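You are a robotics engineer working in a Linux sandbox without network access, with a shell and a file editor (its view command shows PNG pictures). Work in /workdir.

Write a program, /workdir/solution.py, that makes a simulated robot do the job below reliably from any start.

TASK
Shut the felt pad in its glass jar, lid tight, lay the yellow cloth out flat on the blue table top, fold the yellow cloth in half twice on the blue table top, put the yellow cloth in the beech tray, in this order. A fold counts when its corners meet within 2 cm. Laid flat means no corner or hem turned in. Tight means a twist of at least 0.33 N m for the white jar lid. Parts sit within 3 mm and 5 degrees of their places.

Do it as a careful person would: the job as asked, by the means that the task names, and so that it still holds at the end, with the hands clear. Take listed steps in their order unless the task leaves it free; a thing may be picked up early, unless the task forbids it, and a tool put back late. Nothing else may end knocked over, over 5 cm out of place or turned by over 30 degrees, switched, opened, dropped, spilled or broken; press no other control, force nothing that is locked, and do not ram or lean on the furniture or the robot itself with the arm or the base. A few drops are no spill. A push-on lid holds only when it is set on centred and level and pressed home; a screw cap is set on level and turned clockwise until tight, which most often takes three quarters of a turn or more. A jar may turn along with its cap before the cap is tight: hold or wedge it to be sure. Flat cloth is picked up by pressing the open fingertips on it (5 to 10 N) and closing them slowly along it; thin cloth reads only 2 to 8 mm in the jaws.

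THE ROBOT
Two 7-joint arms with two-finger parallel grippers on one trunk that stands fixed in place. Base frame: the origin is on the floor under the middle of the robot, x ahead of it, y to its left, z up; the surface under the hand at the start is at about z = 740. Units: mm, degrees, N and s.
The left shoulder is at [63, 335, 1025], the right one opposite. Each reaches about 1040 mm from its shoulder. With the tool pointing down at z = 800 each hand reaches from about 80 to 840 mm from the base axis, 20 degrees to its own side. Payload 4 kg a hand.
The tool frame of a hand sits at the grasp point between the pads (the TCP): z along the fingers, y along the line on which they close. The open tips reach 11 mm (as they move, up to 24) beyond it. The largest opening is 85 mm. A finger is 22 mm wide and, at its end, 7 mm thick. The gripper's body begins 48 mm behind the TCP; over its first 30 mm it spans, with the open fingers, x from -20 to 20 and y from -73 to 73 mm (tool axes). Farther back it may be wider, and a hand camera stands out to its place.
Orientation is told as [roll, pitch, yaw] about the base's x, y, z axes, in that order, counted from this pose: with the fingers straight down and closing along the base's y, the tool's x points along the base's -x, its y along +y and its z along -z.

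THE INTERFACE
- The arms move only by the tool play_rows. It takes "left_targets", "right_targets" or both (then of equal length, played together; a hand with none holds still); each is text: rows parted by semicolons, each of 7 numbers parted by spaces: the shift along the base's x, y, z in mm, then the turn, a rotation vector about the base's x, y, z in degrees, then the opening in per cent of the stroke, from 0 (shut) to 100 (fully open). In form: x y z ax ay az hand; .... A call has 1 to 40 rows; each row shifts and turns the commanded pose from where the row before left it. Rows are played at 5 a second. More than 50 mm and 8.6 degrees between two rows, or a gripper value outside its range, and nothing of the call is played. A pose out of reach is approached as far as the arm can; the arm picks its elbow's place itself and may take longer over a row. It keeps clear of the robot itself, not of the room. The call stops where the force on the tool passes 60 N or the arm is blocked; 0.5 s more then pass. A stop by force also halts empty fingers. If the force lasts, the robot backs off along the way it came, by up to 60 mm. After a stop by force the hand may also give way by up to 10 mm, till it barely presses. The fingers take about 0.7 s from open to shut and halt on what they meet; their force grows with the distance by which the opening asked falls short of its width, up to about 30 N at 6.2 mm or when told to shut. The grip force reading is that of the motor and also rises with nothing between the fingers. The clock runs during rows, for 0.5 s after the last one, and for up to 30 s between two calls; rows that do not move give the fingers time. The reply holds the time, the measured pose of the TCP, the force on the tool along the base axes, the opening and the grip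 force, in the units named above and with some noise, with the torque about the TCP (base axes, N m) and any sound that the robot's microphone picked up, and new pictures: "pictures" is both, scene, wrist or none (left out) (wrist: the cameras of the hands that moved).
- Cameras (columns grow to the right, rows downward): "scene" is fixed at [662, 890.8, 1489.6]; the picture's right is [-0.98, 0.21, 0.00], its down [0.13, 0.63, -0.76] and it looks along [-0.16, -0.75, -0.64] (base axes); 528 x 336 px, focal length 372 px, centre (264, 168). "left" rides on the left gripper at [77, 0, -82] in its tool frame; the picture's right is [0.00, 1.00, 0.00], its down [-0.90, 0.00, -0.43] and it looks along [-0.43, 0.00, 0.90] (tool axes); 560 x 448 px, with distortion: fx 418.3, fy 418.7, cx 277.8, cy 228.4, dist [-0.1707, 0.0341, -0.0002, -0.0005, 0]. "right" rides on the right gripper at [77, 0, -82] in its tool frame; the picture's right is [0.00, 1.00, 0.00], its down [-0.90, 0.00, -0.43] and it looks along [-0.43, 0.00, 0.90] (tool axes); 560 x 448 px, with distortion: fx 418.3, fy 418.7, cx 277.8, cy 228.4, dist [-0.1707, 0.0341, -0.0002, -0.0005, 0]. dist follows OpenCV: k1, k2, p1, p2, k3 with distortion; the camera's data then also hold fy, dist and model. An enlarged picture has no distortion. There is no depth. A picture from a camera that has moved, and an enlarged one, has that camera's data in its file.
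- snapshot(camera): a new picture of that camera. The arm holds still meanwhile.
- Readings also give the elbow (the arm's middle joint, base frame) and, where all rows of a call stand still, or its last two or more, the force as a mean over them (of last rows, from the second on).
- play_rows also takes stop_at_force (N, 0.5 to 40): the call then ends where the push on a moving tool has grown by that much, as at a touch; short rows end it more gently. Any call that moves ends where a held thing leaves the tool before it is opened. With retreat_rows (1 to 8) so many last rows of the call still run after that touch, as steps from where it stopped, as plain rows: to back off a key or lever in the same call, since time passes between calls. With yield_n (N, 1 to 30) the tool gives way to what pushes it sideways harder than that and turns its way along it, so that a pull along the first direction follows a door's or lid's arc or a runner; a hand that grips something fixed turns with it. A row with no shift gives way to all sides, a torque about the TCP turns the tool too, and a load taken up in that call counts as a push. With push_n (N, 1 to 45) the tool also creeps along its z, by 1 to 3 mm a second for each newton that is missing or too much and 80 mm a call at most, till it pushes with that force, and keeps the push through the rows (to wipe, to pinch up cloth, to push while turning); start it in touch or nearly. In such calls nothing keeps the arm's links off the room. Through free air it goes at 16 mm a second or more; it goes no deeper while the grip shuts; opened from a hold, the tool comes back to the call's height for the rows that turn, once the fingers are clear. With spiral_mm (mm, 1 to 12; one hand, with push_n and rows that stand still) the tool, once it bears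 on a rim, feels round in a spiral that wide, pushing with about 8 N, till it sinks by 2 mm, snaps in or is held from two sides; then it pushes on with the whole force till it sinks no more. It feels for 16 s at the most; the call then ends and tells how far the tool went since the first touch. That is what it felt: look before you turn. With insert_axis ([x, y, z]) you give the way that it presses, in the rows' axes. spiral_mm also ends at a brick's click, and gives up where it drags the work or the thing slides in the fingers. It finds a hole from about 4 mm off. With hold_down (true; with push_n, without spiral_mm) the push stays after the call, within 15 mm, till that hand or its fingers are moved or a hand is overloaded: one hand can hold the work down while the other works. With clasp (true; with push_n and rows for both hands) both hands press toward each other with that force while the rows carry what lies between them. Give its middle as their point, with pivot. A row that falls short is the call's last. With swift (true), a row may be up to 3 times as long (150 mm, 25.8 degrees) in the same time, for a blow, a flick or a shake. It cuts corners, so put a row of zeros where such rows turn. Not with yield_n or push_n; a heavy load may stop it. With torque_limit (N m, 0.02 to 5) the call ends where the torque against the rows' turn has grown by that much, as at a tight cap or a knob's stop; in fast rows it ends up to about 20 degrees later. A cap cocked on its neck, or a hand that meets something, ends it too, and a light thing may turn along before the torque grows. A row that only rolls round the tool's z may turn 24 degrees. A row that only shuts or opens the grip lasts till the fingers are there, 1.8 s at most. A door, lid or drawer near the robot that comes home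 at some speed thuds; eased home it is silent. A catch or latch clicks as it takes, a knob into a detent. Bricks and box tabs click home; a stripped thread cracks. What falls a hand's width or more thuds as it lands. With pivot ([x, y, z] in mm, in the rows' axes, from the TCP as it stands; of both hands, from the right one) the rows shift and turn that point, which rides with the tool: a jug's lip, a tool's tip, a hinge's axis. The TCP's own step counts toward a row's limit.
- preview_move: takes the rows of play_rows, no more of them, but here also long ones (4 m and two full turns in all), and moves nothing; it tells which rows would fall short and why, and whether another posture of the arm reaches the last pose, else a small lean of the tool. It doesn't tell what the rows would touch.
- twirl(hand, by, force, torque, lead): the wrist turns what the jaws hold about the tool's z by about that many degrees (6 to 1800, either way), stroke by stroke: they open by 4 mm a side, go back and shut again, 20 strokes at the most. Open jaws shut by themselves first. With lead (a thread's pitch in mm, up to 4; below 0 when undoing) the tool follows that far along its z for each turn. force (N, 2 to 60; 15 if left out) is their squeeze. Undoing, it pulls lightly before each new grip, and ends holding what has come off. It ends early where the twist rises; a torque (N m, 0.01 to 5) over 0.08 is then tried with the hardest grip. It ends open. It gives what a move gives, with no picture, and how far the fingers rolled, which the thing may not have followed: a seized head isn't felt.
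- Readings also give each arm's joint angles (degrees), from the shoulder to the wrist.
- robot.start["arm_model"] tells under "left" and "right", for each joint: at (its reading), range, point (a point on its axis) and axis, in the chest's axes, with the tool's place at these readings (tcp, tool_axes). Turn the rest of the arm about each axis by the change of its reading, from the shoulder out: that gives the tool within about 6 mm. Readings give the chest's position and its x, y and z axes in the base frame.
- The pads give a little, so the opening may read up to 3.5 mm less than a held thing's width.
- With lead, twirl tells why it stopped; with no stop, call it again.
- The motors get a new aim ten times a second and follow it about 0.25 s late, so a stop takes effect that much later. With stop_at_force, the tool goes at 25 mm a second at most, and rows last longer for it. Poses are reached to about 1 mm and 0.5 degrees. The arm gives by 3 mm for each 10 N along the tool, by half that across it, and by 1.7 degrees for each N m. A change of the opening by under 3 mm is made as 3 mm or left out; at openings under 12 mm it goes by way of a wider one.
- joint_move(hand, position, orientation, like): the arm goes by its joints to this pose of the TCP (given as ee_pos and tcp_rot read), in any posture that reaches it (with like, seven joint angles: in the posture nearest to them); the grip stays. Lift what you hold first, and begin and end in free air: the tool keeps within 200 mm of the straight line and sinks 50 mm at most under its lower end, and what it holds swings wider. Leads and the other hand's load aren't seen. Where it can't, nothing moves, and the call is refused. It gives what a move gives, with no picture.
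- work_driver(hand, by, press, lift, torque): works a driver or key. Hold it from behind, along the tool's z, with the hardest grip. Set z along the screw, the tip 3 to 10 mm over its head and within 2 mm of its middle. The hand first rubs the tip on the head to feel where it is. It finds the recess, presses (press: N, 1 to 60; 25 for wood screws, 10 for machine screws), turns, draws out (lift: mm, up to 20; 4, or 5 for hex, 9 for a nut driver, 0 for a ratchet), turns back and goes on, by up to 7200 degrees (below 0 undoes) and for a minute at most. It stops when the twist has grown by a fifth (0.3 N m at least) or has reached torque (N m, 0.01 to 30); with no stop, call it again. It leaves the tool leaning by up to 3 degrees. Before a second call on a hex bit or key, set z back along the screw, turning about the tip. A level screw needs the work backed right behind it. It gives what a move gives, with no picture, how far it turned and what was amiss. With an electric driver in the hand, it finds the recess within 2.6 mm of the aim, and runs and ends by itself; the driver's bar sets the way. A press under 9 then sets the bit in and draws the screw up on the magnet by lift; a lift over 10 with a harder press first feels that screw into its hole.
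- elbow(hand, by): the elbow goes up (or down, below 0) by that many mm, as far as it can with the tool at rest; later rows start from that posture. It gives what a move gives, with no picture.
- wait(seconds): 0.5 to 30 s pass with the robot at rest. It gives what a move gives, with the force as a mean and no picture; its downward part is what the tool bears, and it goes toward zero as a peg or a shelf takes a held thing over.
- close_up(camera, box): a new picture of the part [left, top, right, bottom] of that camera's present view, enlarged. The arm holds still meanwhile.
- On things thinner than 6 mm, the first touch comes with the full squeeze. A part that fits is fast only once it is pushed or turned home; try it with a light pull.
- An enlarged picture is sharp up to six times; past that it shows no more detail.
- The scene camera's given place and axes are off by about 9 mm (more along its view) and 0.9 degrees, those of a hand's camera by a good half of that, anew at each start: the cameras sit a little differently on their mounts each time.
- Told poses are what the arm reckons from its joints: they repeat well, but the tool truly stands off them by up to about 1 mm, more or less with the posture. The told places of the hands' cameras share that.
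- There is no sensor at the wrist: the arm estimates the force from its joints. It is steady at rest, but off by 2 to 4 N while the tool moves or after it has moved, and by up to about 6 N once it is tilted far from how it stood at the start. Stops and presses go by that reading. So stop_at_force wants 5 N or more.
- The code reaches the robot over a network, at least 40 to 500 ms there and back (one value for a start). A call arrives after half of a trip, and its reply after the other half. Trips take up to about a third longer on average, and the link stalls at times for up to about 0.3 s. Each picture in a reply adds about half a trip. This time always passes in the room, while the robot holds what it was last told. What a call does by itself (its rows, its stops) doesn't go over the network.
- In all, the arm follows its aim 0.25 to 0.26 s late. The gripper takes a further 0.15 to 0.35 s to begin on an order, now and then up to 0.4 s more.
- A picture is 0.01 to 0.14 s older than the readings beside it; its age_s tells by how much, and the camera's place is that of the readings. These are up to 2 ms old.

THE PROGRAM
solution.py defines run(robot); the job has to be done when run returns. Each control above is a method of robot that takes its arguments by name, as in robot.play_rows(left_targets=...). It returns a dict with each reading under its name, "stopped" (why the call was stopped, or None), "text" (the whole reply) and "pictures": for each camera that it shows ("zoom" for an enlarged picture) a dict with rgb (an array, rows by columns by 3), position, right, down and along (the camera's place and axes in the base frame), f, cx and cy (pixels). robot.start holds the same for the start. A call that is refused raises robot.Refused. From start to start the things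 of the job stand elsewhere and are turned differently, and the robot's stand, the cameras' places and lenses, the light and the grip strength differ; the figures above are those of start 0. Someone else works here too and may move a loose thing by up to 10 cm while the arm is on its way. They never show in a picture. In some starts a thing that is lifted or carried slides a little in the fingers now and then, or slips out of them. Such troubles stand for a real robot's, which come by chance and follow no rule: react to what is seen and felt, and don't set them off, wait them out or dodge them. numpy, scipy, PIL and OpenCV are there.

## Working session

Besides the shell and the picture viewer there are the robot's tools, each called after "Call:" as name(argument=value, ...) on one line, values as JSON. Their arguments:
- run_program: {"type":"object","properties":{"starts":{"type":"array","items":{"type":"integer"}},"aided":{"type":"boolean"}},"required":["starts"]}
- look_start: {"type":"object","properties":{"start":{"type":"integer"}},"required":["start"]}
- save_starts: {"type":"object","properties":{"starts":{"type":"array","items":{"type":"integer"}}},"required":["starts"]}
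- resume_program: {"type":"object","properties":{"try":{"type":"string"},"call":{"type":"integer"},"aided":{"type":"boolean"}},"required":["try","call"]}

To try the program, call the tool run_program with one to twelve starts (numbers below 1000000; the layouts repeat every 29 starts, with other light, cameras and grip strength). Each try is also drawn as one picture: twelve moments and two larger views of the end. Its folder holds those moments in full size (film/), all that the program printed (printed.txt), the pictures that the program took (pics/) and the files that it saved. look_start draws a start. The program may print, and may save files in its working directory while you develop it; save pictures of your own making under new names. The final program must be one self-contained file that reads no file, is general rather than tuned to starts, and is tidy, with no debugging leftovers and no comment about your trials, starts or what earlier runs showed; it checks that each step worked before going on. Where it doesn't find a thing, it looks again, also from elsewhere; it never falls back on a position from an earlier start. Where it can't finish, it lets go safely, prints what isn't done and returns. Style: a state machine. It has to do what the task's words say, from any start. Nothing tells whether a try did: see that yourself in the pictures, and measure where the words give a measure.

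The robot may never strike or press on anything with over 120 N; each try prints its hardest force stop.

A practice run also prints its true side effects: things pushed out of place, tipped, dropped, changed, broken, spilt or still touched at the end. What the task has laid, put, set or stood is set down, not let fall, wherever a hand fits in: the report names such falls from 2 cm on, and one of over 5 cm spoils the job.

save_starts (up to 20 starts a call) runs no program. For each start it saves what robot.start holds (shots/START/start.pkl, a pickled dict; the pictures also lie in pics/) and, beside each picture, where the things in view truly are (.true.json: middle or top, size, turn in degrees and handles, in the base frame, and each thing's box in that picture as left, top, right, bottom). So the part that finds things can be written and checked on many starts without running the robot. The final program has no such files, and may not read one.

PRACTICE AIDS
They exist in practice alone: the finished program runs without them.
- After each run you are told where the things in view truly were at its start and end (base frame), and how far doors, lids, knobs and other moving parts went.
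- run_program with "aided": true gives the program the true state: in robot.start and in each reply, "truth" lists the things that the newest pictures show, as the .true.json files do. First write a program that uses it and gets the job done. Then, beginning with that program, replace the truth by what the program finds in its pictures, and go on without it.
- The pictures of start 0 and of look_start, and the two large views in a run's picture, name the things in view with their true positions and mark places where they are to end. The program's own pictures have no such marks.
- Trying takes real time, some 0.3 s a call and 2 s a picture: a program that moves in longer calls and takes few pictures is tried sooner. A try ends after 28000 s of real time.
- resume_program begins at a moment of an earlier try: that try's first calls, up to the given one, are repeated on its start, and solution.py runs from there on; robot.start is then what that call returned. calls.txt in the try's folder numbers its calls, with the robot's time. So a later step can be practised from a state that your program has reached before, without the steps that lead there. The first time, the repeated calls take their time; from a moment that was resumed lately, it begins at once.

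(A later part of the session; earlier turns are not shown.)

```bash
cd /workdir && ls runs | tail -5 && wc -l src/*.py solution.py && cat tools/b.sh
```

```text
063_start92
064_start92
065_start92
066_start92
067_start92
   415 src/a_base.py
   143 src/b_view.py
   121 src/c_shape.py
   408 src/d_plan.py
   136 src/dev.py
   204 src/e_cell.py
   105 src/exp1.py
    37 src/exp10.py
    62 src/exp11.py
    45 src/exp12.py
    19 src/exp13.py
    32 src/exp14.py
    41 src/exp15.py
    22 src/exp16.py
    14 src/exp17.py
    98 src/exp2.py
    32 src/exp3.py
     6 src/exp4.py
    10 src/exp5.py
    19 src/exp6.py
    16 src/exp7.py
    24 src/exp8.py
    27 src/exp9.py
    32 src/explib.py
    55 src/explib4.py
   277 src/f_jar.py
   426 src/g_cloth.py
   160 src/h_job.py
     3 src/p.py
  2304 solution.py
  5293 total
#!/bin/bash
# build: b.sh [extra files...]
cd /workdir/src; cat [a-h]_*.py "$@" > ../solution.py; cd ..; python -m py_compile solution.py && python -m pyflakes solution.py 2>/dev/null | grep -v "imported but\|redefinition" | head; wc -l solution.py; date
```

```bash
cd /workdir && cat src/g_cloth.py
```

```text
# ---------------------------------------------------------------- the cloth

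STAGES, WIDE, LEAN, PRESS = 2, 78.0, 38.0, 15.0
PEEKAT = lambda cloth, tag: None


def is_flat(outline):
    """Whether the outline is that of the whole cloth, with no corner or hem turned in."""
    corners = outline.corners()
    rim = [xy for k in range(4) for xy in np.linspace(corners[k - 1], corners[k], 9)]
    return bool(outline.whole and outline.share > 0.99 and np.abs(sides_of(corners) - np.tile(CLOTH, 2) - 1.5).max() < 10.0
                and min(outline.depth(xy) for xy in rim) > -7.0)


@dataclass
class Fold:
    """Folded cloth: the way that its last crease faces, and on which sides of that (1 is left) its own corners lie."""
    crease: np.ndarray
    sides: tuple

    def stacks(self, corners):
        """Which of these four corners of the outline are those where the cloth's own corners meet."""
        return [int((corners @ (side * left_of(self.crease) - self.crease)).argmax()) for side in self.sides]

    def miss(self, outline):
        """Roughly by how much the corners miss each other, told by their tips and by the area that the cloth covers."""
        corners, layers = outline.corners(), 4 / len(self.sides)
        return max(600.0 * abs(outline.share * layers - 1.015), *(outline.stagger(corners[k]) for k in self.stacks(corners)))


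def dog_ears(outline):
    """The corners that are turned in, of a cloth that lies almost flat."""
    corners = outline.corners()
    ways = [unit(unit(corners[k - 1] - corners[k]) + unit(corners[k - 3] - corners[k])) for k in range(4)]
    return [Corner(xy, left_of(inward), inward, inset=0.0, exact=True) for xy, inward in zip(corners, ways)
            if outline.share > 0.9 and outline.depth(xy) < -5.5]


def edge_corner(outline, index, sense, chord):
    along = unit(outline.way(index, sense) + chord)
    return Corner(outline.points[index], along, sense * left_of(along))


def tip_corner(outline, index):
    inward = turned(outline.way(index, 1), outline.angle(index) / 2)
    return Corner(outline.points[index], turned(inward, 45.0), turned(inward, -45.0), 45.0)


def spreading_choices(outline, table, trail):
    """Pairs of places to take a crumpled cloth by, with their worth and whether the cloth is slack between them.
    Best are the two ends of a whole edge, next a square corner and a point far along its edge, last any two tips.
    What trailed in the last lay hung free, so its corners are true ones, and single."""
    points, count = outline.points, len(outline.points)
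    tips = [i for i in outline.tips() if table.margin(points[i]) > 0.0]
    square = {i: np.exp(-((outline.angle(i) - 90.0) / 22.0) ** 2) for i in tips}
    fresh = {i: np.clip(1.0 - ((points[i] - points) @ trail).max() / 220.0, 0.0, 1.0) if trail is not None else 0.0 for i in tips}
    for i in tips:
        fresh[i] = max(fresh[i], np.clip((cdist(points[[i]], points).max() - norm(CLOTH) + 16.0) / 10.0, 0.0, 1.0))
    for i, j in itertools.permutations(tips, 2):
        chord, arc = points[j] - points[i], outline.stretch(i, 1, 0.0, 2.0 * ((j - i) % count))
        bow = np.abs((arc - points[i]) @ left_of(unit(chord))).max()
        if CLOTH[1] - 55.0 < norm(chord) < CLOTH[0] + 14.0 and bow < 45.0:
            worth = 2.4 + square[i] + square[j] + (0.7 + 0.6 * (outline.share > 0.75)) * (fresh[i] + fresh[j]) - np.abs(CLOTH - 5.0 - norm(chord)).min() / 60.0 - bow / 50.0
            yield worth, [edge_corner(outline, i, 1, unit(chord)), edge_corner(outline, j, -1, -unit(chord))], False
    for i, sense in itertools.product(tips, (1, -1)):
        end = (i + sense * int(outline.straight(i, sense) / 2)) % count
        length = norm(points[end] - points[i])
        flap = np.radians(np.clip(2.0 * outline.angle(end) - 180.0, 1.0, 90.0))
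        length = min(length, CLOTH[1]) - 15.0 - max(0.0, min((CLOTH.mean() - length) * np.cos(flap), HEM / np.tan(flap)))
        if length > 150.0 and outline.share < 0.8:
            far = (i + sense * int(length / 2)) % count
            chord = unit(points[far] - points[i])
            yield (square[i] * (0.8 + 1.5 * length / CLOTH[0] + fresh[i]),
                   [edge_corner(outline, i, sense, chord), edge_corner(outline, far, -sense, -chord)], False)
    for i, j in itertools.combinations(tips, 2):
        apart = norm(points[i] - points[j])
        if 175.0 < apart < 400.0:
            worth = 0.3 + 0.3 * (square[i] + square[j]) + 0.4 * (square[i] * fresh[i] + square[j] * fresh[j])
            yield worth, [tip_corner(outline, i), tip_corner(outline, j)], True


class ClothWork:
    """Pinches the cloth up, lets it hang, and lays it down again: flat, folded, or in the tray."""

    def __init__(self, cell):
        self.cell, self.arms = cell, cell.arms
        self.chance = np.random.default_rng(1)
        self.trail = None
        self.shares = []
        self.folded = self.expected = None
        self.deeper = 0.0

    def zone(self):
        """The free part of the top, between the jar at its left end and the tray."""
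        cell, top = self.cell, self.cell.top
        left = max([-top.half[0] + 30.0] + [top.local(xy)[0] + 68.0 for disc, xy in cell.places.items() if disc is SHUT_JAR])
        right = top.local(cell.tray.corners)[:, 0].min() - 12.0
        left = min(left, right - 425.0)
        return Patch(top.point((left + right) / 2, 0.0), top.u, np.array([(right - left) / 2, top.half[1] - 22.0]))

    @cached_property
    def edge_costs(self):
        return edge_costs(self.cell.table(), self.zone())

    def look(self, level=TOP + 2.0):
        cell = self.cell
        near = next(xy for xy in (self.expected, cell.outline and cell.outline.middle, self.zone().centre) if xy is not None)
        self.expected = None
        return cell.look_at_cloth(near, level, closely=bool(self.folded))

    def rehearse(self, route):
        """Whether the robot itself finds that the hands can go from rest along this route, and back."""
        cell, top = self.cell, self.cell.top
        cell.retire()
        return self.arms.can_play({side: top.way(side, self.arms.pose(side), first.raised(70.0), PINCH)
                                   + [Step(poses[side]) for poses in route] + top.way(side, route[-1][side], top.rest(side))[:2]
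                                   for side, first in route[0].items()})

    def pick(self, plans):
        """The first of the plans that passes its rehearsal, or None. No way to take the cloth up is tried over twice."""
        tried = []
        for plan in itertools.islice(plans, 40):
            if tried.count(id(plan.lift)) < 2 and len(tried) < 8:
                tried.append(id(plan.lift))
                if self.rehearse([plan.carry.holds, *plan.lift, *plan.run]):
                    return plan
        return None

    def plan(self, outline, corners, lay):
        """The best way to lay the cloth. Unless that is to leave it flat, its trailing edge has to be handy for the next."""
        def onward(plan):
            cost = np.interp(bearing(-plan.lane.way), *self.edge_costs, period=360.0)
            return cost * plan.flipped if lay.iron else 0.5 * max(0.0, cost - 220.0)

        return self.pick(plans_to_lay(self.cell.table(), self.zone(), outline, corners, lay, onward))

    def set_on(self, poses, gap):
        """Takes the hands to just above these poses on the cloth."""
        if not self.cell.travel({side: pose.raised(70.0) for side, pose in poses.items()}, gap):
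            raise Trouble("the hands can't get to the cloth")
        self.arms.go({side: [Step(pose.raised(12.0), speed=150.0)] for side, pose in poses.items()}, tolerance=12.0)

    def press(self, holds, force=8.0):
        """Presses the open fingertips down on the cloth. Returns the reading that stands for this force."""
        arms = self.arms
        free = {side: arms.force(side)[2] for side in holds}
        push = force + float(np.clip(max(free.values()), 0.0, 5.0)) * (force > 9.0)
        for rows in (9, 4, 4):
            arms.play({side: [Step(rows=rows)] for side in holds}, push_n=push, insert_axis=DOWN)
            if all(arms.force(side)[2] > min(push - 1.5, free[side] + force - 2.5) for side in holds):
                break
        return push

    def gather(self, holds, force=8.0):
        """Presses the open fingertips on the cloth and closes them along it, which raises a ridge between them."""
        arms = self.arms
        push = self.press(holds, force) + 1.0
        arms.play({side: [Step(hold.gathered(arms.pose(side), 14.0, arms.asked[side]), 14.0, rows=6, ramp=True), Step(rows=2)]
                   for side, hold in holds.items()}, push_n=push, insert_axis=DOWN)
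        PEEKAT(self, 'half')
        return push

    def clamp(self, sides, push=0.0):
        """Shuts the fingers on the ridge: as the hand eases off the top, or with a push that keeps all layers in."""
        arms = self.arms
        if push:
            arms.play({side: [Step(gap=0.0), Step(rows=3)] for side in sides}, push_n=push, insert_axis=DOWN)
            self.squeeze(sides, push_n=push, insert_axis=DOWN)
        else:
            arms.play({side: [Step(gap=0.0), Step(arms.pose(side).raised(5.0), rows=3), Step(rows=2)] for side in sides})
        self.squeeze(sides)
        PEEKAT(self, 'shut')

    def squeeze(self, sides, **pushing):
        """The fingers halt on bunched cloth, which then gives way; they are eased and shut again till they are firm."""
        arms = self.arms
        for _ in range(2 if pushing else 3):
            slack = [side for side in sides if arms.grip(side) < 17.0]
            if slack:
                arms.play({side: [Step(gap=max(4.0, arms.gap(side) + 1.0)), Step(gap=0.0),
                                  Step(rows=3) if pushing else Step(arms.pose(side).raised(1.5), rows=2)] for side in slack}, **pushing)

    def pinch(self, holds):
        """Takes hold of the cloth. Of two loose layers, the inner one is wedged out of a ridge that is squeezed at its top;
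        so there the ridge is first gathered up into a tall loop, which is then clamped at its foot."""
        arms = self.arms
        loose = {side: hold for side, hold in holds.items() if hold.loose}
        firm = [side for side in holds if side not in loose]
        self.set_on(holds, PINCH)
        if loose:
            for stage in range(STAGES):
                for side in loose:
                    above = arms.pose(side).raised(15.0 * bool(stage))
                    wide = above.shifted(above.axes[:, 2] * (tip_length(arms.asked[side]) - tip_length(WIDE)))
                    arms.play({side: [Step(above, speed=80.0), Step(wide, WIDE, rows=4, ramp=True), Step(rows=1)]})
                push = self.gather(loose if stage else holds, PRESS)
                if not stage:
                    self.clamp(firm)
                rise = (WIDE - (14.0 if stage else PINCH)) / 2
                arms.play({other: [Step(arms.pose(other).raised(rise), speed=50.0)] for other in firm})
            self.clamp(loose, push)
            self.squeeze(firm)
        elif any(hold.roll for hold in holds.values()):
            self.clamp(holds, self.gather(holds, PRESS))
        else:
            self.gather(holds)
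            self.clamp(holds)
        self.deeper = 0.0 if self.holds_all(holds) else (self.deeper + 5.0) % 15.0
        if not self.holds_all(holds):
            self.release({side: -hold.closing for side, hold in holds.items()})
            raise Trouble("the fingers caught no cloth")

    def holds_all(self, holds):
        return all(self.arms.gap(side) > 1.2 for side in holds)

    def follow(self, route, speed):
        """Goes along a route with the cloth; a hand that loses it on the way goes on all the same."""
        ways = {side: [Step(poses[side], speed=speed) for poses in route] for side in route[0]}
        for _ in range(3):
            stopped = self.arms.play(ways)
            if not stopped:
                return
            if "left the tool" not in stopped:
                break
            side = next(iter(ways))
            gaps = [norm(step.pose.p - self.arms.pose(side).p) for step in ways[side] if step.pose]
            ways = {side: way[int(np.argmin(gaps)):] for side, way in ways.items()}
        raise Trouble(stopped)

    def release(self, outward, opening=PINCH, strokes=()):
        """Opens the fingers on the top with the inner one still, so that the outer one strokes the hem out."""
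        arms = self.arms
        arms.play({side: [Step(rows=4)] for side in outward}, push_n=4.0, insert_axis=DOWN)
        shrunk = tip_length(0.0) - tip_length(opening)
        arms.play({side: [Step(arms.pose(side).shifted(at(way * opening / 2, 0.0) + shrunk * arms.pose(side).axes[:, 2]),
                               opening, rows=6, ramp=True), Step(rows=2)] for side, way in outward.items()},
                  push_n=4.0, insert_axis=DOWN)
        PEEKAT(self, 'opened')
        for stroke in strokes:
            arms.play({side: [Step(arms.pose(side).shifted(at(shift, 0.0)), speed=30.0), Step(rows=1)] for side, shift in stroke.items()},
                      push_n=6.0, insert_axis=DOWN)
        arms.play({side: [Step(arms.pose(side).raised(70.0), speed=150.0)] for side in outward})

    def slip_off(self, sides):
        """Opens leaning fingers a little, the lower one staying where it is, and draws them back off the fold."""
        ways = {}
        for side in sides:
            pose = self.arms.pose(side)
            opened = pose.shifted(pose.axes[:, 1] * np.sign(pose.axes[2, 1]) * 10.0)
            clear = opened.shifted(-40.0 * pose.axes[:, 2])
            ways[side] = [Step(opened, 24.0, rows=4, ramp=True), Step(rows=2), Step(clear, speed=50.0), Step(clear.raised(50.0))]
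        self.arms.play(ways)
        PEEKAT(self, 'opened')

    def stretch(self, plan):
        """Moves the hands apart till the cloth is taut between them; returns the way down for that span."""
        carry, lay, arms = plan.carry, plan.lay, self.arms
        height = TOP + lay.tail + 70.0
        wide = replace(carry, spread=lay.span / carry.span)
        out = np.diff([carry.points(plan.hub)["left"], wide.points(plan.hub)["left"]], axis=0)[0]
        leans = wide.poses(wide.points(plan.hub), height)
        self.follow([{side: leans[side].shifted(at(out * k, 0.0)) for side, k in zip(SIDES, (-1, 1))}], 200.0)
        arms.play({side: [Step(leans[side], speed=20.0)] for side in SIDES}, stop_at_force=5.0)
        tips = [arms.pose(side).p + arms.pose(side).axes @ carry.holds[side].tip for side in SIDES]
        carry.spread = (norm(tips[0] - tips[1]) - 4.0) / carry.span
        lanes = [plan.lane, *sorted((lane for lane in lay.lanes(carry.table) if lane.way @ plan.lane.way > 0.9),
                                    key=lambda lane: norm(lane.edge - plan.lane.edge))]
        shifts = np.outer([0.0, 1.0, -1.0], unit(out) * (lay.span - carry.span * carry.spread) / 2)
        runs = (carry.run(replace(lane, start=lane.start + shift, edge=lane.edge + shift), lay) for lane in lanes for shift in shifts)
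        return next(filter(self.can_follow, itertools.islice(filter(None, runs), 5)), None) or self.narrowed(plan)

    def narrowed(self, plan):
        """The plan's own way down, with the hands drawn together to the span that the cloth allows."""
        inward = turned(plan.carry.holds["right"].point - plan.carry.middle, plan.carry.turn) * (plan.wide.spread - plan.carry.spread)
        run = [{"left": poses["left"].shifted(at(inward, 0.0)), "right": poses["right"].shifted(at(-inward, 0.0))} for poses in plan.run]
        if not self.can_follow(run):
            raise Trouble("the cloth can't be laid at this span")
        return run

    def can_follow(self, route):
        return self.arms.can_play({side: [Step(poses[side]) for poses in route] for side in route[0]})

    def lay_down(self, plan):
        """Takes the cloth up and lays it out along the plan's lane."""
        carry, lane = plan.carry, plan.lane
        self.pinch(carry.holds)
        self.folded = None
        self.follow(plan.lift, 220.0)
        run = self.stretch(plan) if plan.lay.span > carry.span > 0.0 else plan.run
        if plan.lay.iron and not lane.over_edge:
            detour = carry.iron(plan.hub, lane, plan.lay)
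            if detour and self.can_follow(detour):
                self.follow(detour, 160.0)
                PEEKAT(self, 'ironed')
        self.follow(run[:1], 180.0)
        self.arms.call("wait", seconds=0.8)
        PEEKAT(self, 'hung')
        if plan.lay.graze:
            self.follow(run[1:3], 100.0)
            PEEKAT(self, 'grazed')
        self.follow(run[3 if plan.lay.graze else 1:4], 160.0)
        PEEKAT(self, 'glide')
        self.follow(run[4:], 60.0)
        PEEKAT(self, 'landed')
        middle = np.mean([pose.p[:2] for pose in run[-1].values()], axis=0)
        across = left_of(lane.way)
        strokes = [{side: lane.way * plan.lay.ahead + across * np.sign(across @ (pose.p[:2] - middle)) * plan.lay.smooth
                    for side, pose in run[-1].items()}] if plan.lay.smooth else []
        if plan.lay.pitch < 0.0:
            self.slip_off(carry.holds)
        else:
            self.release({side: -turned(hold.closing, carry.turn) if hold.gather else lane.way for side, hold in carry.holds.items()},
                         PINCH, strokes)
        self.trail, self.expected = lane.way, lane.edge + lane.way * plan.lay.length / 2

    def sweep(self, corners, outline):
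        """Opens the fingers on the cloth at each of the corners, so that the outer one strokes a dog-ear out."""
        for corner in corners:
            for holds in sorted(pinches(self.cell.table(), [corner], outline, 1.0), key=cost_of):
                (side, hold), = holds.items()
                shut = hold.gathered(hold, 0.0)
                if self.rehearse([{side: shut}, {side: hold.shifted(at(-10.0 * hold.closing, 0.0))}]):
                    self.set_on({side: shut}, 0.0)
                    self.press(holds)
                    self.release({side: -hold.closing}, 70.0)
                    break

    def lay_best(self, outline, choices, deeper=0.0):
        """Lays the cloth out by the best of these choices, taking it so much further in. Tells whether there was a way."""
        zone, plans = self.zone(), []
        for worth, corners, slack in sorted(choices, key=lambda choice: -choice[0])[:14]:
            if plans and (len(plans) > 2 or worth < max(plan[0] for plan in plans)):
                break
            apart = norm(corners[0].point - corners[1].point)
            whole = apart > CLOTH[1] - 28.0 and not slack
            outer = (14.0 if whole and outline.share > 0.7 else 7.0) + 1.4 * deeper
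            corners = [replace(corner, inset=corner.inset + deeper, outer=outer) for corner in corners]
            for span in (370.0, 290.0) if slack else (TAUT, 0.0) if whole else (0.0,):
                lay = whole_lay(zone, corners, span) if whole else Lay(
                    zone, CLOTH[0], min(max(apart, span) + 70.0, 390.0), outer + HEM - 7.0, span, 0.3 if slack else 1.0)
                plan = self.plan(outline, corners, lay)
                if plan:
                    plans.append((worth - plan.cost / 130.0, plan))
                    break
        if plans:
            plan = max(plans)[1]
            self.lay_down(plan)
            if plan.lay.iron and not plan.lane.over_edge and not plan.flipped:
                self.trail = -plan.lane.way
        return bool(plans)

    def spread_out(self, outline):
        """One round of opening the cloth up. After a round that gained nothing it is taken further in, where the fingers
        get only its top layer; after several, it is shaken up by one tip."""
        self.shares.append(outline.share)
        near_misses = sum(share > 0.85 for share in self.shares)
        idle = [len(self.shares) > n and max(self.shares[-n:]) < min(self.shares[-n - 1] + 0.04, 0.8) for n in (1, 4)]
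        whim = 2.5 if near_misses > 3 and outline.share > 0.85 else 0.3
        choices = [(worth + self.chance.uniform(0.0, whim if worth > 2.6 else 0.3), corners, slack)
                   for worth, corners, slack in spreading_choices(outline, self.cell.table(), self.trail)]
        if near_misses > 8 or idle[1] or not self.lay_best(outline, choices, self.deeper or 12.0 * idle[0]):
            self.drag(outline, self.chance.permutation(outline.tips()), self.deeper)

    def unfold(self, outline):
        """Opens the cloth again by the free corners of its top layer."""
        corners = outline.corners()
        stacks = self.folded.stacks(corners)
        edges = [(0.0, side_corners(corners, k), False) for k in stacks if (k + 1) % 4 in stacks]
        self.shares.clear()
        if not self.lay_best(outline, edges, 10.0):
            self.drag(outline, sorted(outline.tips(), key=lambda i: cdist(outline.points[[i]], corners[stacks]).min()), 14.0)

    def drag(self, outline, tips, deeper):
        """Lifts the cloth with one hand by the first of these tips that can be had, and lays it along the front."""
        table, zone = self.cell.table(), self.zone()
        front = Patch(zone.point(0.0, -50.0), zone.u, zone.half - [0.0, 50.0])
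        self.shares.clear()
        for index in tips:
            corner = tip_corner(outline, index)
            corner = replace(corner, inset=corner.inset + deeper, outer=corner.outer + deeper)
            plan = table.margin(corner.point) > -25.0 and self.plan(outline, [corner], Lay(front, CLOTH[0], 200.0, fussy=0.2))
            if plan:
                return self.lay_down(plan)
        raise Trouble("no part of the cloth can be pinched")

    def shove(self, outline):
        """Takes the tip of the heap that lies nearest to the small things over to the heap's far side."""
        cell = self.cell
        things = np.array(list(cell.places.values()))
        zone = self.zone()
        back = Patch(zone.point(zone.half[0] - 120.0, 60.0), zone.u, np.array([120.0, zone.half[1] - 60.0]))
        for index in sorted(outline.tips(), key=lambda i: cdist(outline.points[i:i + 1], things).min()):
            corners = [tip_corner(outline, index)]
            plan = self.pick(plans_to_lay(cell.table(), zone, outline, corners, Lay(back, 200.0, 150.0, fussy=0.2)))
            if plan:
                return self.lay_down(plan)
        raise Trouble("the cloth can't be got out of the way")

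    def fold(self, outline):
        """Lifts the cloth by both ends of its middle line, so that the halves hang evenly, and lays it down so.
        The lower half takes the longer way round the fingers, so it is given a little more. Tells whether there was a way."""
        crease = self.folded.crease if self.folded else None
        plans = [plans_to_fold(self.cell.table(), self.zone(), self.cell.tray, outline, k, crease) for k in range(1 if self.folded else 2)]
        plan = self.pick(heapq.merge(*plans))
        if plan is None:
            return False
        way, turn = plan.lane.way, plan.carry.turn
        more = at(turned(-way, -turn), 0.0) * (2.0 if self.folded else 3.0)
        plan.carry.holds = {side: hold.shifted(more) for side, hold in plan.carry.holds.items()}
        self.lay_down(plan)
        self.folded = Fold(way, (1, -1) if crease is None else (np.sign(-turned(crease, turn) @ left_of(way)),))
        return True

    def tow(self, outline, tows_from):
        """Takes the folded cloth by its last crease and draws it along. Tells whether there was a way."""
        for holds, route, way in routes_to_tow(self.cell.table(), outline, self.folded.crease, tows_from)[:6]:
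            if self.rehearse([holds, *route]):
                self.pinch(holds)
                self.follow(route[:-1], 130.0)
                self.follow(route[-1:], 60.0)
                self.release(dict.fromkeys(holds, way), 34.0)
                self.folded.crease, self.expected = way, next(iter(route[-1].values())).p[:2] - 55.0 * way
                return True
        return False
```

```bash
cd /workdir && cat src/h_job.py; cat src/dev.py src/exp17.py
```

```text
# ---------------------------------------------------------------- the job

class Job:
    """The state machine. Each state does one step, checks it, and names the next state."""

    TRIES = {"begin": 3, "search": 8, "calibrate": 4, "stand_jar": 8, "free_things": 4, "pad": 8, "lid": 8, "tighten": 5,
             "park": 4, "flatten": 110, "second_fold": 20, "stow": 24, "check": 12, "unfold": 20}

    def __init__(self, robot):
        self.cell = Cell(robot)
        self.cloth = ClothWork(self.cell)
        self.jar = None
        self.calibrated = []
        self.swept = self.tugged = False
        self.tries = dict.fromkeys(self.TRIES, 0)
        self.to_do = ["the pad is not in the jar", "the lid is not tight", "the cloth has not lain flat",
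                      "the cloth is not folded twice", "the cloth is not in the tray"]

    def run(self, state="begin"):
        while state and self.tries[state] < self.TRIES[state]:
            self.tries[state] += 1
            try:
                state = getattr(self, state)()
            except Trouble as trouble:
                print(f"{state}: {trouble}")
                self.make_safe()
                state = self.after_trouble(state)
        self.make_safe()
        print("Not done: " + "; ".join(self.to_do) if self.to_do else "The job is done.")

    def make_safe(self):
        try:
            self.cell.let_go()
        except Trouble as trouble:
            print(f"letting go: {trouble}")

    def after_trouble(self, state):
        if state in ("calibrate", "stand_jar", "free_things", "pad", "lid", "tighten", "park"):
            return "search"
        if state == "unfold" or not self.cloth.folded and state in ("second_fold", "stow", "check"):
            self.cloth.folded = None
            return "flatten"
        return state

    def done(self, text):
        if text in self.to_do:
            self.to_do.remove(text)

    def begin(self):
        self.cell.find_top()
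        for side in sorted(SIDES, key=lambda side: -abs(self.cell.top.rest(side).heading)):
            self.cell.arms.swing(side, self.cell.top.rest(side))
        self.cell.find_top()
        return "search"

    def search(self):
        cell = self.cell
        shut = SHUT_JAR in cell.places
        if not cell.search((SHUT_JAR,) if shut else (JAR, PAD, LID)):
            if not cell.tray or not cell.outline or not cell.places:
                raise Trouble("not all the things show")
            return "free_things"
        self.jar = self.jar or JarWork(cell)
        if shut:
            return "tighten" if "the lid is not tight" in self.to_do else "park"
        return "calibrate" if not self.calibrated else "stand_jar"

    def calibrate(self):
        side = OTHER[self.jar.hand] if self.calibrated else self.jar.hand
        self.cell.calibrate(side, known=bool(self.calibrated))
        self.calibrated.append(side)
        return "pad" if len(self.calibrated) == 2 else "stand_jar"

    def stand_jar(self):
        if not self.jar.stand_jar(JAR):
            return "free_things"
        return "pad" if len(self.calibrated) == 2 else "calibrate"

    def free_things(self):
        outline = self.cloth.look()
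        self.cloth.shove(outline)
        return "search"

    def pad(self):
        if not self.jar.pad_is_in():
            if not self.jar.fetch(PAD):
                return "free_things"
            self.jar.put_pad_in()
            return "pad"
        self.done("the pad is not in the jar")
        del self.cell.places[PAD]
        return "lid"

    def lid(self):
        if not self.jar.fetch(LID):
            return "free_things"
        self.jar.screw_lid_on()
        return "tighten"

    def tighten(self):
        if not self.jar.stand_jar(SHUT_JAR):
            return "free_things"
        if not self.jar.tighten(0.6 if self.tries["tighten"] < 3 else 0.48):
            return "tighten"
        self.done("the lid is not tight")
        return "park"

    def park(self):
        return "flatten" if self.jar.park() else "free_things"

    def flatten(self):
        outline = self.cloth.look()
        if is_flat(outline) and self.cell.top.margin(outline.points) > 0.0:
            self.done("the cloth has not lain flat")
            if self.cloth.fold(outline):
                return "second_fold"
        elif dog_ears(outline) and not self.swept:
            self.swept = True
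            self.cloth.sweep(dog_ears(outline), outline)
            return "flatten"
        self.swept = False
        self.cloth.spread_out(outline)
        return "flatten"

    def second_fold(self):
        outline = self.cloth.look(TOP + 3.0)
        if self.cloth.folded.miss(outline) > 15.0 or not self.cloth.fold(outline):
            return "unfold"
        self.tugged = False
        return "stow"

    def stow(self):
        self.cell.look_at_tray()
        outline = self.cloth.look(TOP + 5.0)
        if self.cloth.folded.miss(outline) > 21.0:
            return "unfold"
        if self.cloth.tow(outline, partial(tows, self.cell.top, self.cell.tray)):
            return "check"
        if self.tugged or not self.cloth.tow(outline, tugs):
            return "unfold"
        self.tugged = True
        return "stow"

    def unfold(self):
        self.cloth.unfold(self.cell.outline)
        return "flatten"

    def check(self):
        outline = self.cloth.look(TRAY_FLOOR + 5.0)
        if self.cell.tray.margin(outline.points) < 6.0 or self.cloth.folded.miss(outline) > 18.0:
            return "unfold"
        self.done("the cloth is not folded twice")
        self.done("the cloth is not in the tray")
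        return None


def run(robot):
    Job(robot).run()


# ================================================================ dev only
import os, time, json, pickle, sys, traceback
LOG = open('log.txt', 'w')
START = int(os.path.basename(os.getcwd()).split('start')[-1]) if 'start' in os.path.basename(os.getcwd()) else -1
np.set_printoptions(precision=1, suppress=True, linewidth=200)
def log(*a): print(*a, file=LOG, flush=True)
class Enough(BaseException): pass
class Spy:
    def __init__(s, robot):
        s._r = robot; s.start = robot.start; s.Refused = robot.Refused; s.n = 0; s.truth = {}; s.t0 = time.time(); s.clock = 0
        s._see(robot.start)
    def _see(s, r):
        for x in r.get('truth') or []: s.truth[x['name']] = x
    def __getattr__(s, name):
        def f(**k):
            s.n += 1
            who = '<'.join([fr.name for fr in traceback.extract_stack()[::-1] if fr.name not in ('f', 'w', 'call', 'play', 'go', 'can_play', '<genexpr>', '<listcomp>', '<dictcomp>')][:2])
            opt = {a: b for a, b in k.items() if not a.endswith('_targets') and (a, b) != ('pictures', 'none') and a != 'insert_axis'}
            try: r = getattr(s._r, name)(**k)
            except s.Refused as e:
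                log(f'[{s.n}] {name} {who} {opt} REFUSED {e}'); s.n -= 1; raise
            if name == 'preview_move':
                if 'fall short' in r['text']: log(f'[{s.n}] PREVIEW {who}', r['text'].replace('\n', ' | ').replace('hand would fall short', '').replace('; another posture of the arm reaches the last pose', '')[:230])
                return r
            s._see(r); s.clock = r.get('clock') or s.clock
            hands = [h for h in SIDES if h + '_targets' in k or k.get('hand') == h]
            n = max([k[h + '_targets'].count(';') + 1 for h in SIDES if h + '_targets' in k], default=0)
            o = f"[{s.n}] {r.get('clock')}s {name if name != 'play_rows' else str(n) + 'r'} {who} {opt if opt and name != 'joint_move' else ''}"
            if 'left_ee_pos' in r:
                for h in hands:
                    P = read_pose(r, h)
                    o += f" |{h[0]} {P.p} h{P.heading:.0f} l{P.lean.round().astype(int)} F{np.array(r[h+'_contact_force'])} Mz{r[h+'_moment'][2]} gap {r[h+'_finger_gap']}/{r[h+'_grasp_force']:.0f}"
            extra = [l for l in r['text'].split('\n') if l.strip() and not l.startswith(('left_', 'right_', 'clock', 'chest', 'taken')) and 'joints allow' not in l]
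            if extra and name not in ('snapshot', 'close_up'): o += '\n      ! ' + ' | '.join(extra)[:260]
            log(o)
            return r
        return f
SPY = None; REC = []; JOB = None
LIMIT = float(os.environ.get('LIMIT', 0)) or None
def tcloth():
    c = SPY.truth.get('yellow cloth')
    if not c: return None
    q = np.array(c['own_corners']); d = cdist(q, q)
    return f"open {c['lies_open']} top {c['top_z']} q {q.astype(int).tolist()} sides {[int(d[i, (i + 1) % 4]) for i in range(4)]} diag {int(d[0, 2])},{int(d[1, 3])}"
def tthing(n):
    t = SPY.truth.get(n)
    return t and f"{n[-3:]} {t['centre']} yaw {t['yaw']} tilt {t['tilt']}"
NAMES = {'jar': 'glass jar', 'pad': 'felt pad', 'lid': 'white jar lid', 'shut jar': 'white jar lid'}
def hook(owner, name, after=None, before=None):
    f = owner[name] if isinstance(owner, dict) else getattr(owner, name)
    def w(*a, **k):
        if before: before(*a, **k)
        r = f(*a, **k)
        if after: after(r, *a, **k)
        return r
    if isinstance(owner, dict): owner[name] = w
    else: setattr(owner, name, w)
def rec(kind, **k):
    REC.append(dict(kind=kind, n=SPY.n, clock=SPY.clock, truth=dict(SPY.truth), **k)); pickle.dump(REC, open('rec.pkl', 'wb'))
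def err(disc, xy):
    t = SPY.truth.get(NAMES[disc.name]); return t and (xy - np.array(t['centre'][:2]))
LAST = {}
def _view(r, cell, cam): LAST['view'] = dict(picture=r.picture, mount=cell.mounts[cam].copy(), cast=np.array(cell.casts[cam]), cam=cam)
def _look(o, cloth, *a):
    c = o.corners(); T = cloth.cell.top
    log(f'  LOOK share {o.share:.3f} whole {o.whole} flat {is_flat(o)} sides {sides_of(c).round()} miss {cloth.folded and round(min(999, cloth.folded.miss(o)))} TRUE', tcloth())
    px = View(LAST['view']['picture'], LAST['view']['mount']).pixels(np.column_stack([o.points, np.full(len(o.points), TOP)]))
    box = np.clip([*px.min(0) - 25, *px.max(0) + 25], 0, [560, 448, 560, 448]).astype(int).tolist()
    zoom = SPY.close_up(camera=LAST['view']['cam'], box=box)['pictures']['zoom']
    rec('look', zoom=zoom, points=o.points, view=LAST['view'], top=(T.centre, T.u, T.half), trail=cloth.trail, size=cloth.folded and ((360, 180) if len(cloth.folded.sides) == 2 else (187, 177)), crease=cloth.folded and cloth.folded.crease, sides=cloth.folded and cloth.folded.sides, tray=(cloth.cell.tray.centre, cloth.cell.tray.u))
def _pinch(cloth, p):
    T = cloth.cell.top; fold = not next(iter(p.carry.holds.values())).gather
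    log('  PLAN', f"fold {fold} span {p.carry.span:.0f}->{p.lay.span} cost {p.cost:.0f} turn {p.carry.turn:.0f}{' flip' * (p.flipped and not fold)}{' whole' * p.lay.iron} way {wrap(bearing(p.lane.way)-bearing(T.u)):.0f} edge {T.local(p.lane.edge).astype(int)}",
        ' '.join(f"{s[0]}{T.local(h.point).astype(int)} cl{wrap(bearing(h.closing)-bearing(T.u)):.0f} tilt{norm(h.lean):.0f}" for s, h in p.carry.holds.items()))
    rec('plan', holds={s: (h.point, h.closing) for s, h in p.carry.holds.items()}, edge=p.lane.edge, way=p.lane.way, fold=fold, span=p.lay.span, cost=p.cost, turn=p.carry.turn)
BASE = 0
def plain(x):
    import dataclasses
    if isinstance(x, Disc): return ('Disc', x.name)
    if dataclasses.is_dataclass(x): return ('DC', type(x).__name__, {f.name: plain(getattr(x, f.name)) for f in dataclasses.fields(x)})
    if isinstance(x, dict): return {plain(k): plain(v) for k, v in x.items()}
    return x
def fancy(x):
    if isinstance(x, tuple) and len(x) and isinstance(x[0], str) and x[0] == 'Disc': return {d.name: d for d in SHOWN}[x[1]]
    if isinstance(x, tuple) and len(x) and isinstance(x[0], str) and x[0] == 'DC': return globals()[x[1]](**fancy(x[2]))
    if isinstance(x, dict): return {fancy(k): fancy(v) for k, v in x.items()}
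    return x
STATES = {}
def save_state(job, name):
    import copy
    own = lambda o, skip: {k: v for k, v in vars(o).items() if k not in skip}
    STATES[SPY.n + BASE] = copy.deepcopy(plain(dict(state=name, cell=own(job.cell, ('arms',)), asked=job.cell.arms.asked, hand=job.jar and job.jar.hand,
                         cloth=own(job.cloth, ('cell', 'arms')), job=own(job, ('cell', 'cloth', 'jar')))))
    pickle.dump(STATES, open('states.pkl', 'wb'))
def load_state(robot, run, n):
    global BASE
    BASE = n; S = fancy(pickle.load(open(f'/workdir/runs/{run}/states.pkl', 'rb'))[n]); job = Job(robot)
    vars(job.cell).update(S['cell']); vars(job.cloth).update(S['cloth']); vars(job).update(S['job']); job.cell.arms.asked = S['asked']
    job.tries = dict.fromkeys(Job.TRIES, 0)
    if S['hand']: job.jar = JarWork(job.cell); job.jar.hand = S['hand']
    return job, S['state']
def _state(name):
    def before(job):
        log(f'STATE {name} n={SPY.n + BASE} t={SPY.clock} real={time.time() - SPY.t0:.0f}')
        save_state(job, name)
        if STOP(name, SPY.clock): raise Enough()
    return before
STOP = lambda name, clock: clock > 660
for _n in Job.TRIES:
    if hasattr(Job, _n): hook(Job, _n, before=_state(_n))
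hook(Cell, 'view', _view)
hook(globals(), 'edge_costs', lambda r, T, z: log('  EDGES', dict(zip(wrap(r[0] - bearing(T.u)).round().tolist(), r[1].round().tolist()))))
hook(Cell, 'search', lambda r, c, discs: log('  SEARCH', r, 'top', c.top.centre, f'{bearing(c.top.u):.1f}', c.top.half, 'tray', c.tray and (c.tray.centre, round(bearing(c.tray.u))), (SPY.truth.get('beech tray') or {}).get('centre'), (SPY.truth.get('beech tray') or {}).get('yaw'), {d.name: err(d, xy) for d, xy in c.places.items()}))
hook(globals(), 'find_disc', lambda r, v, d, t, near=None, within=130., least=1., tray=None: within < 30 and log(f'  DISC {d.name} within {within} score {r[1]:.2f} err', err(d, r[0])))
hook(Cell, 'spot', lambda r, c, d, *a: log(f'  SPOT {d.name} gone {r:.1f} err', err(d, c.places[d]), *[tthing(n) for n in ('glass jar', 'white jar lid') if d is SHUT_JAR]))
hook(Cell, 'calibrate', lambda r, c, side, known: log('  CAL', side, c.mounts[side][:3], np.array2string(c.mounts[side][3:], precision=2), 'err', err(JAR, c.places[JAR])))
hook(ClothWork, 'look', _look)
hook(ClothWork, 'lay_down', before=_pinch)
hook(globals(), 'routes_to_tow', lambda r, T, o, cr, f: log('  STOW', len(r), r and (list(r[0][0]), len(r[0][1]), 'turn', round(wrap(bearing(r[0][2]) - bearing(cr))))))
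hook(ClothWork, 'sweep', before=lambda c, cs, o: (log('  SWEEP', len(cs), [round(o.depth(x.point)) for x in cs]), rec('sweep', at=[x.point for x in cs])))
hook(ClothWork, 'stretch', lambda r, c, p: log(f'  STRETCH {p.carry.span:.0f} -> {p.carry.span * p.carry.spread:.0f}'))
_print = print
def print(*a, **k):
    _print(*a, **k)
    if 'file' not in k: _print('PRINT', *a, file=LOG, flush=True)
_run = run
def main(robot): _run(robot)
def run(robot):
    global SPY
    SPY = Spy(robot)
    try: main(SPY)
    except Enough: log('ENOUGH')
    except Exception: log(traceback.format_exc()); print('EXC')
    log('END', SPY.clock, f'real {time.time() - SPY.t0:.0f}')

STOP = lambda name, clock: name == 'flatten' and clock > 1150
MODE = dict(tags=(), pics=(), name='')
def PEEKAT(c, tag):
    A = c.arms
    if tag not in MODE['tags'] + MODE['pics']: return
    if tag in MODE['pics']:
        ims = [SPY.snapshot(camera=s)['pictures'][s]['rgb'][:, :, ::-1] for s in SIDES]
        cv2.imwrite(f'my_{SPY.n:03d}_{tag}_{MODE["name"]}.png', np.vstack(ims))
    else: SPY.snapshot(camera='scene')
    log('   now', tag, *[f"{s[0]} {A.gap(s)}/{A.grip(s):.0f}" for s in SIDES], tcloth())
hook(Job, 'flatten', before=lambda job: MODE.update(tags=('ironed',), pics=(), name='fl'))
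hook(Job, 'second_fold', before=lambda job: MODE.update(tags=('half', 'landed'), pics=('shut', 'hung'), name='f2'))
hook(Job, 'stow', before=lambda job: MODE.update(tags=('half', 'shut', 'opened'), pics=(), name='st'))
```

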